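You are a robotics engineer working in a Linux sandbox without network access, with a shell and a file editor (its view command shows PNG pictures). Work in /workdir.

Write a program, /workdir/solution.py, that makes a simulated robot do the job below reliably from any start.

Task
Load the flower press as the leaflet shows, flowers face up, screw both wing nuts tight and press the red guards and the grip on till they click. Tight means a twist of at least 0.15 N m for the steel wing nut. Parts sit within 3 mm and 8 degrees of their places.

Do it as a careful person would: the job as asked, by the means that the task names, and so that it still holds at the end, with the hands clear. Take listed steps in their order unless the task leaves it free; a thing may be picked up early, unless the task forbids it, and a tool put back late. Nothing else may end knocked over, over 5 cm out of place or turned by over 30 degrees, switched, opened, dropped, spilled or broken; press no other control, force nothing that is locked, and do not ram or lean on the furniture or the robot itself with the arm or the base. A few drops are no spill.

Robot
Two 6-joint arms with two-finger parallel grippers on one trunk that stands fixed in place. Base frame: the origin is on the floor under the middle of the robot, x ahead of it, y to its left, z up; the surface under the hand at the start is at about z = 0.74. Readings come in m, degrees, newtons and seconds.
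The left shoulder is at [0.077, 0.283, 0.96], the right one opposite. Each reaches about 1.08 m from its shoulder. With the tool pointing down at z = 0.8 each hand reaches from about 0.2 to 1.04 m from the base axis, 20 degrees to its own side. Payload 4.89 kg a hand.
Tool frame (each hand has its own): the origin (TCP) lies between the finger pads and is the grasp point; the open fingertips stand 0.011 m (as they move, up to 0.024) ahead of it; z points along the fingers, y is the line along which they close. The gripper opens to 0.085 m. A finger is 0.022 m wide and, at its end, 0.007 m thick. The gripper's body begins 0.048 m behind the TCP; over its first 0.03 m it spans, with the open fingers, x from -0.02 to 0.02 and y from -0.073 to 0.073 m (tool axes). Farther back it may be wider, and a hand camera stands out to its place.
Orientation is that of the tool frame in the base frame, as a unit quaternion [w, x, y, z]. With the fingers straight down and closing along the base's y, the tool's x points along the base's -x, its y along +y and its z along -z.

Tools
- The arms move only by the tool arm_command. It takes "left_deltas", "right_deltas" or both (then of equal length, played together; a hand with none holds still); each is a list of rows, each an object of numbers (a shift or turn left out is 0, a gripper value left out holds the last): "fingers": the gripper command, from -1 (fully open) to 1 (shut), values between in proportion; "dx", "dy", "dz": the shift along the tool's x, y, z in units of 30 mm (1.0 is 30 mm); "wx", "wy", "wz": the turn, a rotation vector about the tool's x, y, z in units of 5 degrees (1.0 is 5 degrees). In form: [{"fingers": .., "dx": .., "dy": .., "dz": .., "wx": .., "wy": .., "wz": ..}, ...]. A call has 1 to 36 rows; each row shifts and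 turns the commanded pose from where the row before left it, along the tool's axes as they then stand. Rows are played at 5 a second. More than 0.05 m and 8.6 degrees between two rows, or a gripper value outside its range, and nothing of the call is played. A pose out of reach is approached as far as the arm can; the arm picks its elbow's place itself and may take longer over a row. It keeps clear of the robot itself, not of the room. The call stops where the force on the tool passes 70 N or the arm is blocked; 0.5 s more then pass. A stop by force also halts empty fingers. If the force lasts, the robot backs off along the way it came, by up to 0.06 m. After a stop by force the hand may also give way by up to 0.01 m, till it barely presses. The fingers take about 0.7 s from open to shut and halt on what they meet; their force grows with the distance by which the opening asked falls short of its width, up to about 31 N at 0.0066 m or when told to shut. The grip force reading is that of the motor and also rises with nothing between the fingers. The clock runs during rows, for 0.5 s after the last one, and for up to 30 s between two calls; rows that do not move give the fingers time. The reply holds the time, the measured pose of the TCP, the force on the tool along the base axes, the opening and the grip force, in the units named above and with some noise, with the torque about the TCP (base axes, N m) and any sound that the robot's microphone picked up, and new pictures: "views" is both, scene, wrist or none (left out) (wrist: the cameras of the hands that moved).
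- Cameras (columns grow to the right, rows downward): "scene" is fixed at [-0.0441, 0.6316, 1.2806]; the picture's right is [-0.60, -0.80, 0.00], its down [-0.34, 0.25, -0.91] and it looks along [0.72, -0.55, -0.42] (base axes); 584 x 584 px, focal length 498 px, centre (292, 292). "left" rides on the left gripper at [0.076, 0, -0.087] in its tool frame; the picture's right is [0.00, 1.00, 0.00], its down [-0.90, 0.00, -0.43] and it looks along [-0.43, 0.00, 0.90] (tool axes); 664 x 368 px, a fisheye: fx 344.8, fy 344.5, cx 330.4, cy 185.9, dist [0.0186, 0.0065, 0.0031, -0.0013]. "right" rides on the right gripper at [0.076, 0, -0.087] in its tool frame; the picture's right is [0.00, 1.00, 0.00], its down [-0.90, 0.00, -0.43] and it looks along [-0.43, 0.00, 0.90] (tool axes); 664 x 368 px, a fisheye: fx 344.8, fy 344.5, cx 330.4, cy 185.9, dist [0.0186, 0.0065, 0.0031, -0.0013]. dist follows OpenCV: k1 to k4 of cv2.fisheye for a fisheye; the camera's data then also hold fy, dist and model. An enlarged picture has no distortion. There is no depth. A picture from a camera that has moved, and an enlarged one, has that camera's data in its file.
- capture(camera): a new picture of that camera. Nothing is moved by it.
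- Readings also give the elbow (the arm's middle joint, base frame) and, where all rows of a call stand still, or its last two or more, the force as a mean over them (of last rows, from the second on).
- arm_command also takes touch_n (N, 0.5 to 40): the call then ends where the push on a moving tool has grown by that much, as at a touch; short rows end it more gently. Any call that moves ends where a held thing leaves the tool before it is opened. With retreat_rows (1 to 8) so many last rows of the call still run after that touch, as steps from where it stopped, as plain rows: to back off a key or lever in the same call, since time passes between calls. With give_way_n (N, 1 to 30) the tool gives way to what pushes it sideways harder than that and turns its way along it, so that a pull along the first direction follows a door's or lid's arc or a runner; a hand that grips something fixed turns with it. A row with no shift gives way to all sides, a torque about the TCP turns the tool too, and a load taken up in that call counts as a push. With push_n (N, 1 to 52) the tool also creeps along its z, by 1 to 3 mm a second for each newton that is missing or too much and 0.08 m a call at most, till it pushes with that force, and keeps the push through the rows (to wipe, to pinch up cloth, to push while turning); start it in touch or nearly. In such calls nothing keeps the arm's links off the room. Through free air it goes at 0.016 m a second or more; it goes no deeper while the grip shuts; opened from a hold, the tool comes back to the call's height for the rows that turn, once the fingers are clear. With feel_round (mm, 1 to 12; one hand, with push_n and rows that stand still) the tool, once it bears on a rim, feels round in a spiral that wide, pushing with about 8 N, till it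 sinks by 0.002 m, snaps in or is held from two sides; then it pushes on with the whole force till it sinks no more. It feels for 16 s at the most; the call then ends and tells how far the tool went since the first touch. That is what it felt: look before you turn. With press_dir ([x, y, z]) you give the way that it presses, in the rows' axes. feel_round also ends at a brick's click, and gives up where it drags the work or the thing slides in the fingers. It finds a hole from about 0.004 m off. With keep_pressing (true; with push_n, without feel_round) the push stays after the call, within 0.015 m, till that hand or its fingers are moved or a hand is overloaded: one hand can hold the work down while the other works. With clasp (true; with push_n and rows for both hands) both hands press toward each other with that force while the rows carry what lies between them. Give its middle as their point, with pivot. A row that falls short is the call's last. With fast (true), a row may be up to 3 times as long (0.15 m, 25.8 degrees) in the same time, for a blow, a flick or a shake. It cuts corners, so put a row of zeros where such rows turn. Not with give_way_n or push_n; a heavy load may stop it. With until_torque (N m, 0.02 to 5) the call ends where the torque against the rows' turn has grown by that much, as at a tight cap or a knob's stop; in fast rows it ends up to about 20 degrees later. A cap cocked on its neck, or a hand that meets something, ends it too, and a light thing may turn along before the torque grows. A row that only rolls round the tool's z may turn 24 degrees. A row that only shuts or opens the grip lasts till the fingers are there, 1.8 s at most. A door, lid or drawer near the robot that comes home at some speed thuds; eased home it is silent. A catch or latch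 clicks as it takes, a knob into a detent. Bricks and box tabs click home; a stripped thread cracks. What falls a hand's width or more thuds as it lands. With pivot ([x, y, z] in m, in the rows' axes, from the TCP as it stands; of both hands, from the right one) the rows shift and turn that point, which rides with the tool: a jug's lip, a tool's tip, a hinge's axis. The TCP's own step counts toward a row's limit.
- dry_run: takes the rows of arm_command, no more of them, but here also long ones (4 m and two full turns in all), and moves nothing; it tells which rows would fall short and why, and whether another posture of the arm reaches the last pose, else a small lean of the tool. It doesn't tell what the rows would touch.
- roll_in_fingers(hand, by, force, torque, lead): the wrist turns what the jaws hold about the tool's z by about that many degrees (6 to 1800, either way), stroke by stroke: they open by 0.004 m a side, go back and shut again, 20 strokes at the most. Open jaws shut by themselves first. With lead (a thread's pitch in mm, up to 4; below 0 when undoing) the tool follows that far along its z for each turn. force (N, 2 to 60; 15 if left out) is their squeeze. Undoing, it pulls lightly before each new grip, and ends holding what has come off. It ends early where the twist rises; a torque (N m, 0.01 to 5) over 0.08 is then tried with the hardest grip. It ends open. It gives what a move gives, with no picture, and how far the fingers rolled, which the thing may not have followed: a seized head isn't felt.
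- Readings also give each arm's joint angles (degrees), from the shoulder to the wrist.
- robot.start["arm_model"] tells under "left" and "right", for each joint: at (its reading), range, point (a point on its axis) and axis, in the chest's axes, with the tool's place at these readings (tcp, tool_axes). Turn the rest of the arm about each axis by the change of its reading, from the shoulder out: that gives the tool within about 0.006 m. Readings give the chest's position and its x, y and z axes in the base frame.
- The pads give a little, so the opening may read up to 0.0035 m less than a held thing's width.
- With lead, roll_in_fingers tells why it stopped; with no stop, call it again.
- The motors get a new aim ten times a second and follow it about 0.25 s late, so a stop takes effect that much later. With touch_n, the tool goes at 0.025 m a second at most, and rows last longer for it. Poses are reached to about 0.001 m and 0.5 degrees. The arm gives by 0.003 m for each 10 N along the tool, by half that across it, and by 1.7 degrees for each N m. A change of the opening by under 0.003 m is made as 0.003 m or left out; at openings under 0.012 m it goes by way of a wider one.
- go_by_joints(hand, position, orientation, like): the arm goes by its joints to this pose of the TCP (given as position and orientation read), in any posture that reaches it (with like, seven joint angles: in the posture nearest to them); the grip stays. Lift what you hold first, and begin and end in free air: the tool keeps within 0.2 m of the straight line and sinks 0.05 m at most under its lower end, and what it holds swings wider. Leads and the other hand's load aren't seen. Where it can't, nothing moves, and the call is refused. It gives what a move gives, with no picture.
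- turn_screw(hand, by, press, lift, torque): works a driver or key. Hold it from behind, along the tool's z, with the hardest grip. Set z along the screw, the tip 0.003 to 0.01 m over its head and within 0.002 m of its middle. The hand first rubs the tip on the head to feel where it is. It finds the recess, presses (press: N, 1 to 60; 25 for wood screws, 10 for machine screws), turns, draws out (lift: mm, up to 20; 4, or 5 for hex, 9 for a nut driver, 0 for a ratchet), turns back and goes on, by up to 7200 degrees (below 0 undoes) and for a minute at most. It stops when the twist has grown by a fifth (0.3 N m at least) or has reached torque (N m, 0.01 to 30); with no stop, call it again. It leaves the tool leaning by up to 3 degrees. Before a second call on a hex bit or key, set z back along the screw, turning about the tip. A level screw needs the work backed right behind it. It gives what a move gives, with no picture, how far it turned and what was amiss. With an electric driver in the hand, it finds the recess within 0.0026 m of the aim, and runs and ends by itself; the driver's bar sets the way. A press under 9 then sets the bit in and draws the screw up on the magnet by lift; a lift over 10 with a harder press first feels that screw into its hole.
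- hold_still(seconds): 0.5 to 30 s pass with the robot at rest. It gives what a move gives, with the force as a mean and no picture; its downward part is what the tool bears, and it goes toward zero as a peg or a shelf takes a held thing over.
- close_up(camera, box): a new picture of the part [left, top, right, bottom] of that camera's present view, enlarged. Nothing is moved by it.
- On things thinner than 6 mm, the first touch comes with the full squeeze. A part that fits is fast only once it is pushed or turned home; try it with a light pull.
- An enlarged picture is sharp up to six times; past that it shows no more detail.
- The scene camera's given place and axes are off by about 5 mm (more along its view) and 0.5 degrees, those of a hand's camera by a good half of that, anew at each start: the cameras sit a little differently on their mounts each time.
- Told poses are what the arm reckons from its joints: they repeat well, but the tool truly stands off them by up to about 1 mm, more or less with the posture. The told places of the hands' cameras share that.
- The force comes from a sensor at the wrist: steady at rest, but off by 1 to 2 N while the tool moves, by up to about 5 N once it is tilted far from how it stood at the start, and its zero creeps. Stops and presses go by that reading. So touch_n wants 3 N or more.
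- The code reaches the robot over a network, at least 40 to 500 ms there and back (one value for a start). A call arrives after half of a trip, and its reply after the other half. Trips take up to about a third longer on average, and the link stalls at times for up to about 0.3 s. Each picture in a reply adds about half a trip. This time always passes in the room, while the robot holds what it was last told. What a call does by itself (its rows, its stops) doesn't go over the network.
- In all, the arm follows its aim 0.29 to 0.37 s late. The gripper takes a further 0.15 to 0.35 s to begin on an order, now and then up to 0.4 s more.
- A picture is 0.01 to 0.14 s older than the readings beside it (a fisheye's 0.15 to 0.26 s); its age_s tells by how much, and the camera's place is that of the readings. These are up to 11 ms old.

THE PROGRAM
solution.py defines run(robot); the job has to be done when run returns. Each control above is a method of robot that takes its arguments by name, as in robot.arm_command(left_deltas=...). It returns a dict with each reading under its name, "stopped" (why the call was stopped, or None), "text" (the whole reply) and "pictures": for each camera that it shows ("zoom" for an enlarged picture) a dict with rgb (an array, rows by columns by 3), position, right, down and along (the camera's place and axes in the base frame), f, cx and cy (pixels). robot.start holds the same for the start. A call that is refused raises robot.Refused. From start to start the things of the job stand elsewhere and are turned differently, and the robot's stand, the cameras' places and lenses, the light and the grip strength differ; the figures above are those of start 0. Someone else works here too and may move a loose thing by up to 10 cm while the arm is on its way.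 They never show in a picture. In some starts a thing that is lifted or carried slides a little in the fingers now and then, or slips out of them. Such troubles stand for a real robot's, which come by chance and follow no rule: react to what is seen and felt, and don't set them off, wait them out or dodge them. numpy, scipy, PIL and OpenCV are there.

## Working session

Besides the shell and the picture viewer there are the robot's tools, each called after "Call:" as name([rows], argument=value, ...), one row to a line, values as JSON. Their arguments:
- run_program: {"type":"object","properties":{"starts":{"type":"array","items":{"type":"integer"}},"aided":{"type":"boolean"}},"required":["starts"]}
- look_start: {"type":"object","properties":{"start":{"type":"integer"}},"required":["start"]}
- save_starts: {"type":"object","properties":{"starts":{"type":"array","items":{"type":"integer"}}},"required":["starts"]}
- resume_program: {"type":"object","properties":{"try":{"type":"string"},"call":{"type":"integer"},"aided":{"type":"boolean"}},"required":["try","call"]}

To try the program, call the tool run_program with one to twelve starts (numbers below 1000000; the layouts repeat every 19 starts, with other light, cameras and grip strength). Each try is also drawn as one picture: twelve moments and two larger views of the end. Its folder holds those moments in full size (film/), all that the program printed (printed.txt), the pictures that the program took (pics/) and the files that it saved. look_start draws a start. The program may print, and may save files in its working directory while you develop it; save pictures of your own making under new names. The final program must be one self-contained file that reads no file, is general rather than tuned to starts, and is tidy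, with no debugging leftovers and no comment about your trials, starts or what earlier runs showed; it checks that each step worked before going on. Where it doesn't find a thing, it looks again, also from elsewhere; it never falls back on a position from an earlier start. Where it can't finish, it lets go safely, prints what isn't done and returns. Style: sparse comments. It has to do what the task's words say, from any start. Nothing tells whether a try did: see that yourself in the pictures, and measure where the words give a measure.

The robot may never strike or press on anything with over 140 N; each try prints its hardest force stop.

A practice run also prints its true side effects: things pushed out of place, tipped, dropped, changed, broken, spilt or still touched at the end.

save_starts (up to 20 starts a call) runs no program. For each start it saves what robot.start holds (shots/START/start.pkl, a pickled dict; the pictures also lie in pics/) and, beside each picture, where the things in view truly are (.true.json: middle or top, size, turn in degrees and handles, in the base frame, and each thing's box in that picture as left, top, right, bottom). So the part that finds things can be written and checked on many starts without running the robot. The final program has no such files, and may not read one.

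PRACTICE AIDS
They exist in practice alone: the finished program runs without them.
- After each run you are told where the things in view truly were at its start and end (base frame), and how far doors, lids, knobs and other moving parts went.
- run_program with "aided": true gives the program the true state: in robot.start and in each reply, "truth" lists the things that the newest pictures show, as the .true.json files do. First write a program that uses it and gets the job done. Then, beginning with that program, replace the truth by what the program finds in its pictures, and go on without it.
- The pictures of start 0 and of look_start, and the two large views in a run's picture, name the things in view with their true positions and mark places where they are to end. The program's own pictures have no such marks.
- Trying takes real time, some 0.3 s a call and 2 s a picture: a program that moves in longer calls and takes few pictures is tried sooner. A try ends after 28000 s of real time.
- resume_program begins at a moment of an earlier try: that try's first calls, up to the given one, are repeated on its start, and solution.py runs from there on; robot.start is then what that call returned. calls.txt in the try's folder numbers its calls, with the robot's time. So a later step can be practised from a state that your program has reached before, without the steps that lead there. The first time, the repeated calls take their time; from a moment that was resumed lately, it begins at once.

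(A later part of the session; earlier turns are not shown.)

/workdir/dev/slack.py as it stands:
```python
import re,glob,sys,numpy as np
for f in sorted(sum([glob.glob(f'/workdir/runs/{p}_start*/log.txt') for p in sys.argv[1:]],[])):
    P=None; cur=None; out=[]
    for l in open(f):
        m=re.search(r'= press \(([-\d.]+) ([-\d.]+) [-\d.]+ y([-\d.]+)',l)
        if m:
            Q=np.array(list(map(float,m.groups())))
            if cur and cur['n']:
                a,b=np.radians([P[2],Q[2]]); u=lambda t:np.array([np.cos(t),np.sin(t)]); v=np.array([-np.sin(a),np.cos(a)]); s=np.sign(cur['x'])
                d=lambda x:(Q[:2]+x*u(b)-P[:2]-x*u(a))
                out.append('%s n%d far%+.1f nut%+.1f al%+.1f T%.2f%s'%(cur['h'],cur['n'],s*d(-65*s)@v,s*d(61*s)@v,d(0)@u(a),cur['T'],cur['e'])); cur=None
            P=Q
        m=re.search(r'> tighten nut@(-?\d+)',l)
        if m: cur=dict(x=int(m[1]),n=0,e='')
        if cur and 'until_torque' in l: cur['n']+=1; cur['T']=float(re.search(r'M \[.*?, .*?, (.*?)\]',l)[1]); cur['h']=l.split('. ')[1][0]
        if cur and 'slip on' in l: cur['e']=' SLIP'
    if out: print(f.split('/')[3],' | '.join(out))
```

Call:
run_program(starts=[1,2,9,16,17,18], aided=true)

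```text
start 1: the program ran to its end; ended at 1892 s after 886 calls; force stops 0; side effects: none; picture: runs/048_start1/film.png
truly, at the start (base frame, m): flower press base middle [0.796, 0.019, 0.79], turned -13.0 degrees; corrugated divider middle [0.797, 0.131, 0.752], turned -2.0 degrees; flower blotter middle [0.78, -0.36, 0.752], turned -3.0 degrees; corrugated divider middle [0.794, 0.22, 0.752], turned 0.0 degrees; flower blotter middle [0.766, -0.188, 0.752], turned -13.0 degrees; corrugated divider middle [0.766, 0.283, 0.752], turned 0.0 degrees; flower blotter middle [0.762, -0.279, 0.752], turned 2.0 degrees; corrugated divider middle [0.762, 0.359, 0.752], turned -3.0 degrees; flower blotter middle [0.779, -0.46, 0.752], turned 21.0 degrees; corrugated divider middle [0.8, 0.449, 0.752], turned -11.0 degrees; flower press top middle [0.879, -0.143, 0.752], turned -42.0 degrees; thick washer middle [0.629, 0.331, 0.747], turned -90.0 degrees; thick washer middle [0.643, 0.437, 0.749], turned -85.0 degrees; steel wing nut middle [0.647, -0.176, 0.747], turned 57.0 degrees; steel wing nut middle [0.647, -0.42, 0.747], turned -74.0 degrees; stud guard middle [0.766, -0.07, 0.748], turned -129.0 degrees
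truly, at the end (base frame, m): flower press base middle [0.787, 0.029, 0.79], turned -15.0 degrees; corrugated divider middle [0.787, 0.029, 0.758], turned -15.0 degrees; flower blotter middle [0.787, 0.03, 0.762], turned -15.0 degrees; corrugated divider middle [0.787, 0.029, 0.782], turned -15.0 degrees; flower blotter middle [0.787, 0.03, 0.77], turned -15.0 degrees; corrugated divider middle [0.786, 0.029, 0.774], turned -15.0 degrees; flower blotter middle [0.788, 0.03, 0.778], turned -15.0 degrees; corrugated divider middle [0.787, 0.029, 0.766], turned -15.0 degrees; flower blotter middle [0.788, 0.03, 0.786], turned -15.0 degrees; corrugated divider middle [0.788, 0.03, 0.79], turned -15.0 degrees; flower press top middle [0.787, 0.029, 0.798], turned -14.0 degrees; thick washer middle [0.845, 0.014, 0.806], turned -114.0 degrees; thick washer middle [0.728, 0.044, 0.806], turned 160.0 degrees; steel wing nut middle [0.647, -0.143, 0.746], turned 108.0 degrees; steel wing nut middle [0.846, 0.014, 0.818], turned -71.0 degrees; stud guard middle [0.732, -0.07, 0.748], turned -135.0 degrees
Trying again: something is in the way of the fingers at the divider.
Trying again: something is in the way of the fingers at the divider.
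Trying again: something is in the way of the fingers at the divider.
Trying again: the washer slipped out.
Trying again: the nut slipped out.
Stopped: no nut can be found. Not done: nut, guard, guard, grip.
END t=1892 calls=886 pics=299 real=2748 mem=365 left=4 snaps=0

start 2: the program ran to its end; ended at 1871 s after 813 calls; force stops 0; side effects: none; picture: runs/048_start2/film.png
truly, at the start (base frame, m): flower press base middle [0.86, 0.047, 0.79], turned -159.0 degrees; corrugated divider middle [0.904, 0.151, 0.749], turned -2.0 degrees; flower blotter middle [0.814, -0.31, 0.752], turned -2.0 degrees; corrugated divider middle [0.809, 0.271, 0.752], turned 2.0 degrees; flower blotter middle [0.818, -0.158, 0.752], turned -2.0 degrees; corrugated divider middle [0.83, 0.336, 0.752], turned 0.0 degrees; flower blotter middle [0.937, -0.244, 0.748], turned 1.0 degrees; corrugated divider middle [0.84, 0.411, 0.752], turned 4.0 degrees; flower blotter middle [0.901, -0.422, 0.749], turned -11.0 degrees; corrugated divider middle [0.85, 0.514, 0.751], turned -10.0 degrees; flower press top middle [0.808, -0.07, 0.756], turned 7.0 degrees; thick washer middle [0.675, 0.281, 0.742], turned -98.0 degrees; thick washer middle [0.679, 0.439, 0.747], turned -90.0 degrees; steel wing nut middle [0.693, -0.268, 0.747], turned 29.0 degrees; steel wing nut middle [0.705, -0.371, 0.747], turned -67.0 degrees; stud guard middle [0.7, 0.519, 0.748], turned -145.0 degrees
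truly, at the end (base frame, m): flower press base middle [0.799, 0.008, 0.79], turned -165.0 degrees; corrugated divider middle [0.798, 0.008, 0.766], turned 15.0 degrees; flower blotter middle [0.799, 0.008, 0.762], turned 16.0 degrees; corrugated divider middle [0.797, 0.008, 0.774], turned 16.0 degrees; flower blotter middle [0.799, 0.008, 0.77], turned 15.0 degrees; corrugated divider middle [0.798, 0.007, 0.782], turned 15.0 degrees; flower blotter middle [0.799, 0.008, 0.778], turned 15.0 degrees; corrugated divider middle [0.798, 0.007, 0.758], turned 15.0 degrees; flower blotter middle [0.798, 0.008, 0.786], turned 16.0 degrees; corrugated divider middle [0.799, 0.008, 0.79], turned 15.0 degrees; flower press top middle [0.798, 0.008, 0.798], turned 16.0 degrees; thick washer middle [0.74, -0.009, 0.806], turned -124.0 degrees; thick washer middle [0.857, 0.024, 0.806], turned -15.0 degrees; steel wing nut middle [0.74, -0.008, 0.818], turned -58.0 degrees; steel wing nut middle [0.857, 0.024, 0.817], turned -128.0 degrees; stud guard middle [0.857, 0.024, 0.84], turned -175.0 degrees
Trying again: the divider slipped out.
END t=1871 calls=813 pics=204 real=2875 mem=313 left=0 snaps=3

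start 9: the program ran to its end; ended at 2174 s after 815 calls; force stops 0; side effects: none; picture: runs/048_start9/film.png
truly, at the start (base frame, m): flower press base middle [0.825, 0.106, 0.79], turned -66.0 degrees; corrugated divider middle [0.78, 0.238, 0.752], turned 2.0 degrees; flower blotter middle [0.784, -0.26, 0.752], turned 2.0 degrees; corrugated divider middle [0.777, 0.305, 0.752], turned 3.0 degrees; flower blotter middle [0.768, -0.109, 0.752], turned 2.0 degrees; corrugated divider middle [0.78, 0.386, 0.752], turned 0.0 degrees; flower blotter middle [0.861, -0.183, 0.749], turned 9.0 degrees; corrugated divider middle [0.782, 0.465, 0.752], turned 3.0 degrees; flower blotter middle [0.858, -0.354, 0.749], turned 27.0 degrees; corrugated divider middle [0.788, 0.554, 0.752], turned 2.0 degrees; flower press top middle [0.808, -0.039, 0.756], turned -179.0 degrees; thick washer middle [0.649, 0.374, 0.742], turned -117.0 degrees; thick washer middle [0.649, 0.526, 0.75], turned -93.0 degrees; steel wing nut middle [0.639, 0.168, 0.747], turned 3.0 degrees; steel wing nut middle [0.691, 0.038, 0.747], turned -64.0 degrees; stud guard middle [0.62, 0.222, 0.748], turned -15.0 degrees
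truly, at the end (base frame, m): flower press base middle [0.807, 0.098, 0.79], turned -99.0 degrees; corrugated divider middle [0.807, 0.098, 0.766], turned -100.0 degrees; flower blotter middle [0.807, 0.098, 0.762], turned 80.0 degrees; corrugated divider middle [0.807, 0.099, 0.774], turned -99.0 degrees; flower blotter middle [0.807, 0.098, 0.77], turned 81.0 degrees; corrugated divider middle [0.808, 0.098, 0.758], turned -99.0 degrees; flower blotter middle [0.808, 0.098, 0.778], turned 81.0 degrees; corrugated divider middle [0.808, 0.098, 0.782], turned -100.0 degrees; flower blotter middle [0.808, 0.098, 0.786], turned 81.0 degrees; corrugated divider middle [0.808, 0.098, 0.79], turned -99.0 degrees; flower press top middle [0.807, 0.098, 0.798], turned 81.0 degrees; thick washer middle [0.798, 0.038, 0.806], turned -143.0 degrees; thick washer middle [0.817, 0.158, 0.806], turned 172.0 degrees; steel wing nut middle [0.817, 0.158, 0.817], turned -108.0 degrees; steel wing nut middle [0.797, 0.038, 0.817], turned -101.0 degrees; stud guard middle [0.797, 0.038, 0.84], turned -36.0 degrees
Trying again: the top slipped out.
END t=2174 calls=815 pics=212 real=3485 mem=314 left=0 snaps=3

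start 16: the program ran to its end; ended at 311 s after 107 calls; force stops 0; side effects: none; picture: runs/048_start16/film.png
truly, at the start (base frame, m): flower press base middle [0.736, 0.006, 0.79], turned 157.0 degrees; corrugated divider middle [0.73, 0.137, 0.752], turned 6.0 degrees; flower blotter middle [0.723, -0.366, 0.752], turned -1.0 degrees; corrugated divider middle [0.73, 0.212, 0.752], turned 1.0 degrees; flower blotter middle [0.73, -0.212, 0.752], turned -1.0 degrees; corrugated divider middle [0.727, 0.281, 0.752], turned 1.0 degrees; flower blotter middle [0.707, -0.278, 0.752], turned 2.0 degrees; corrugated divider middle [0.733, 0.356, 0.752], turned -4.0 degrees; flower blotter middle [0.669, -0.455, 0.75], turned 1.0 degrees; corrugated divider middle [0.81, 0.463, 0.747], turned -30.0 degrees; flower press top middle [0.715, -0.155, 0.756], turned 179.0 degrees; thick washer middle [0.597, 0.354, 0.75], turned -88.0 degrees; thick washer middle [0.595, 0.4, 0.75], turned -90.0 degrees; steel wing nut middle [0.617, -0.224, 0.747], turned 165.0 degrees; steel wing nut middle [0.553, -0.196, 0.747], turned 19.0 degrees; stud guard middle [0.558, 0.296, 0.748], turned -51.0 degrees
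truly, at the end (base frame, m): flower press base middle [0.736, 0.006, 0.79], turned 157.0 degrees; corrugated divider middle [0.73, 0.137, 0.752], turned 6.0 degrees; flower blotter middle [0.723, -0.366, 0.752], turned -1.0 degrees; corrugated divider middle [0.73, 0.212, 0.752], turned 1.0 degrees; flower blotter middle [0.73, -0.212, 0.752], turned -1.0 degrees; corrugated divider middle [0.727, 0.281, 0.752], turned 1.0 degrees; flower blotter middle [0.707, -0.278, 0.752], turned 2.0 degrees; corrugated divider middle [0.733, 0.356, 0.752], turned -4.0 degrees; flower blotter middle [0.669, -0.455, 0.75], turned 1.0 degrees; corrugated divider middle [0.81, 0.463, 0.747], turned -30.0 degrees; flower press top middle [0.715, -0.155, 0.756], turned 179.0 degrees; thick washer middle [0.597, 0.354, 0.75], turned -88.0 degrees; thick washer middle [0.595, 0.4, 0.75], turned -90.0 degrees; steel wing nut middle [0.62, -0.216, 0.746], turned 165.0 degrees; steel wing nut middle [0.553, -0.196, 0.747], turned 19.0 degrees; stud guard middle [0.558, 0.296, 0.748], turned -51.0 degrees
Traceback (most recent call last):
  File "solution.py", line 1903, in run
    try: _run(Spy(robot))
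         ~~~~^^^^^^^^^^^^
  File "solution.py", line 1822, in run
    job.do()
    ~~~~~~^^
  File "solution.py", line 1805, in do
    self.persist(lambda _: self.look_around() or True, 2)
    ~~~~~~~~~~~~^^^^^^^^^^^^^^^^^^^^^^^^^^^^^^^^^^^^^^^^^
  File "solution.py", line 1797, in persist
    if action(attempt):
       ~~~~~~^^^^^^^^^
  File "solution.py", line 1805, in <lambda>
    self.persist(lambda _: self.look_around() or True, 2)
                           ~~~~~~~~~~~~~~~~^^
  File "solution.py", line 1915, in _staged
    t=min((t for t in self.things if t.name==name),key=lambda t:apart(t.middle,(.68,0)))
ValueError: min() iterable argument is empty
END t=310 calls=107 pics=46 real=338 mem=317 left=17 snaps=0

start 17: the program ran to its end; ended at 2052 s after 866 calls; force stops 0; side effects: none; picture: runs/048_start17/film.png
truly, at the start (base frame, m): flower press base middle [0.89, -0.049, 0.79], turned -90.0 degrees; corrugated divider middle [0.877, 0.087, 0.752], turned 8.0 degrees; flower blotter middle [0.891, -0.415, 0.752], turned -4.0 degrees; corrugated divider middle [0.887, 0.165, 0.752], turned 2.0 degrees; flower blotter middle [0.88, -0.262, 0.752], turned -1.0 degrees; corrugated divider middle [0.88, 0.236, 0.752], turned 0.0 degrees; flower blotter middle [0.861, -0.332, 0.752], turned 4.0 degrees; corrugated divider middle [0.883, 0.31, 0.752], turned -2.0 degrees; flower blotter middle [0.9, -0.517, 0.75], turned 19.0 degrees; corrugated divider middle [0.873, 0.422, 0.749], turned 26.0 degrees; flower press top middle [0.966, -0.186, 0.753], turned -168.0 degrees; thick washer middle [0.713, 0.252, 0.742], turned -77.0 degrees; thick washer middle [0.71, 0.334, 0.742], turned -87.0 degrees; steel wing nut middle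 [0.8, -0.129, 0.747], turned -66.0 degrees; steel wing nut middle [0.773, -0.448, 0.747], turned 102.0 degrees; stud guard middle [0.83, -0.064, 0.748], turned 124.0 degrees
truly, at the end (base frame, m): flower press base middle [0.857, -0.033, 0.79], turned -96.0 degrees; corrugated divider middle [0.857, -0.033, 0.758], turned -96.0 degrees; flower blotter middle [0.856, -0.033, 0.762], turned 84.0 degrees; corrugated divider middle [0.857, -0.032, 0.766], turned -95.0 degrees; flower blotter middle [0.856, -0.034, 0.77], turned 84.0 degrees; corrugated divider middle [0.857, -0.032, 0.774], turned -95.0 degrees; flower blotter middle [0.857, -0.033, 0.778], turned 84.0 degrees; corrugated divider middle [0.857, -0.032, 0.79], turned -95.0 degrees; flower blotter middle [0.857, -0.034, 0.786], turned 84.0 degrees; corrugated divider middle [0.856, -0.033, 0.782], turned -96.0 degrees; flower press top middle [0.857, -0.034, 0.797], turned -95.0 degrees; thick washer middle [0.863, 0.028, 0.806], turned -98.0 degrees; thick washer middle [0.852, -0.093, 0.806], turned -127.0 degrees; steel wing nut middle [0.851, -0.094, 0.817], turned -118.0 degrees; steel wing nut middle [0.863, 0.028, 0.817], turned 25.0 degrees; stud guard middle [0.863, 0.028, 0.84], turned 149.0 degrees
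Trying again: the fingers slip on the nut.
END t=2052 calls=866 pics=219 real=3932 mem=314 left=0 snaps=3

start 18: the program ran to its end; ended at 2151 s after 921 calls; force stops 0; side effects: none; picture: runs/048_start18/film.png
truly, at the start (base frame, m): flower press base middle [0.735, 0.05, 0.79], turned -138.0 degrees; corrugated divider middle [0.766, 0.188, 0.749], turned -1.0 degrees; flower blotter middle [0.68, -0.31, 0.752], turned -3.0 degrees; corrugated divider middle [0.655, 0.265, 0.752], turned 2.0 degrees; flower blotter middle [0.67, -0.156, 0.752], turned 6.0 degrees; corrugated divider middle [0.686, 0.34, 0.752], turned 2.0 degrees; flower blotter middle [0.669, -0.237, 0.752], turned -1.0 degrees; corrugated divider middle [0.699, 0.413, 0.752], turned 2.0 degrees; flower blotter middle [0.679, -0.401, 0.752], turned 10.0 degrees; corrugated divider middle [0.704, 0.502, 0.752], turned -16.0 degrees; flower press top middle [0.665, -0.079, 0.756], turned -1.0 degrees; thick washer middle [0.553, 0.327, 0.742], turned -91.0 degrees; thick washer middle [0.545, 0.466, 0.75], turned -95.0 degrees; steel wing nut middle [0.567, 0.121, 0.747], turned -108.0 degrees; steel wing nut middle [0.566, -0.325, 0.747], turned 44.0 degrees; stud guard middle [0.578, 0.382, 0.748], turned -154.0 degrees
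truly, at the end (base frame, m): flower press base middle [0.737, 0.054, 0.79], turned -143.0 degrees; corrugated divider middle [0.737, 0.055, 0.758], turned 37.0 degrees; flower blotter middle [0.738, 0.054, 0.762], turned 37.0 degrees; corrugated divider middle [0.736, 0.054, 0.766], turned 37.0 degrees; flower blotter middle [0.738, 0.054, 0.77], turned 37.0 degrees; corrugated divider middle [0.736, 0.054, 0.774], turned 37.0 degrees; flower blotter middle [0.737, 0.054, 0.778], turned 38.0 degrees; corrugated divider middle [0.737, 0.054, 0.79], turned 37.0 degrees; flower blotter middle [0.738, 0.054, 0.786], turned 38.0 degrees; corrugated divider middle [0.737, 0.055, 0.782], turned 37.0 degrees; flower press top middle [0.738, 0.055, 0.798], turned 38.0 degrees; thick washer middle [0.689, 0.017, 0.806], turned -84.0 degrees; thick washer middle [0.785, 0.091, 0.806], turned -134.0 degrees; steel wing nut middle [0.689, 0.017, 0.817], turned 69.0 degrees; steel wing nut middle [0.786, 0.091, 0.817], turned -132.0 degrees; stud guard middle [0.689, 0.017, 0.84], turned 172.0 degrees
Trying again: something is in the way of the fingers at the divider.
Trying again: something is in the way of the fingers at the divider.
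Trying again: the nut is not where it was.
Stopped: no guard can be found. Not done: guard, grip.
END t=2151 calls=921 pics=276 real=3257 mem=351 left=2 snaps=1
```

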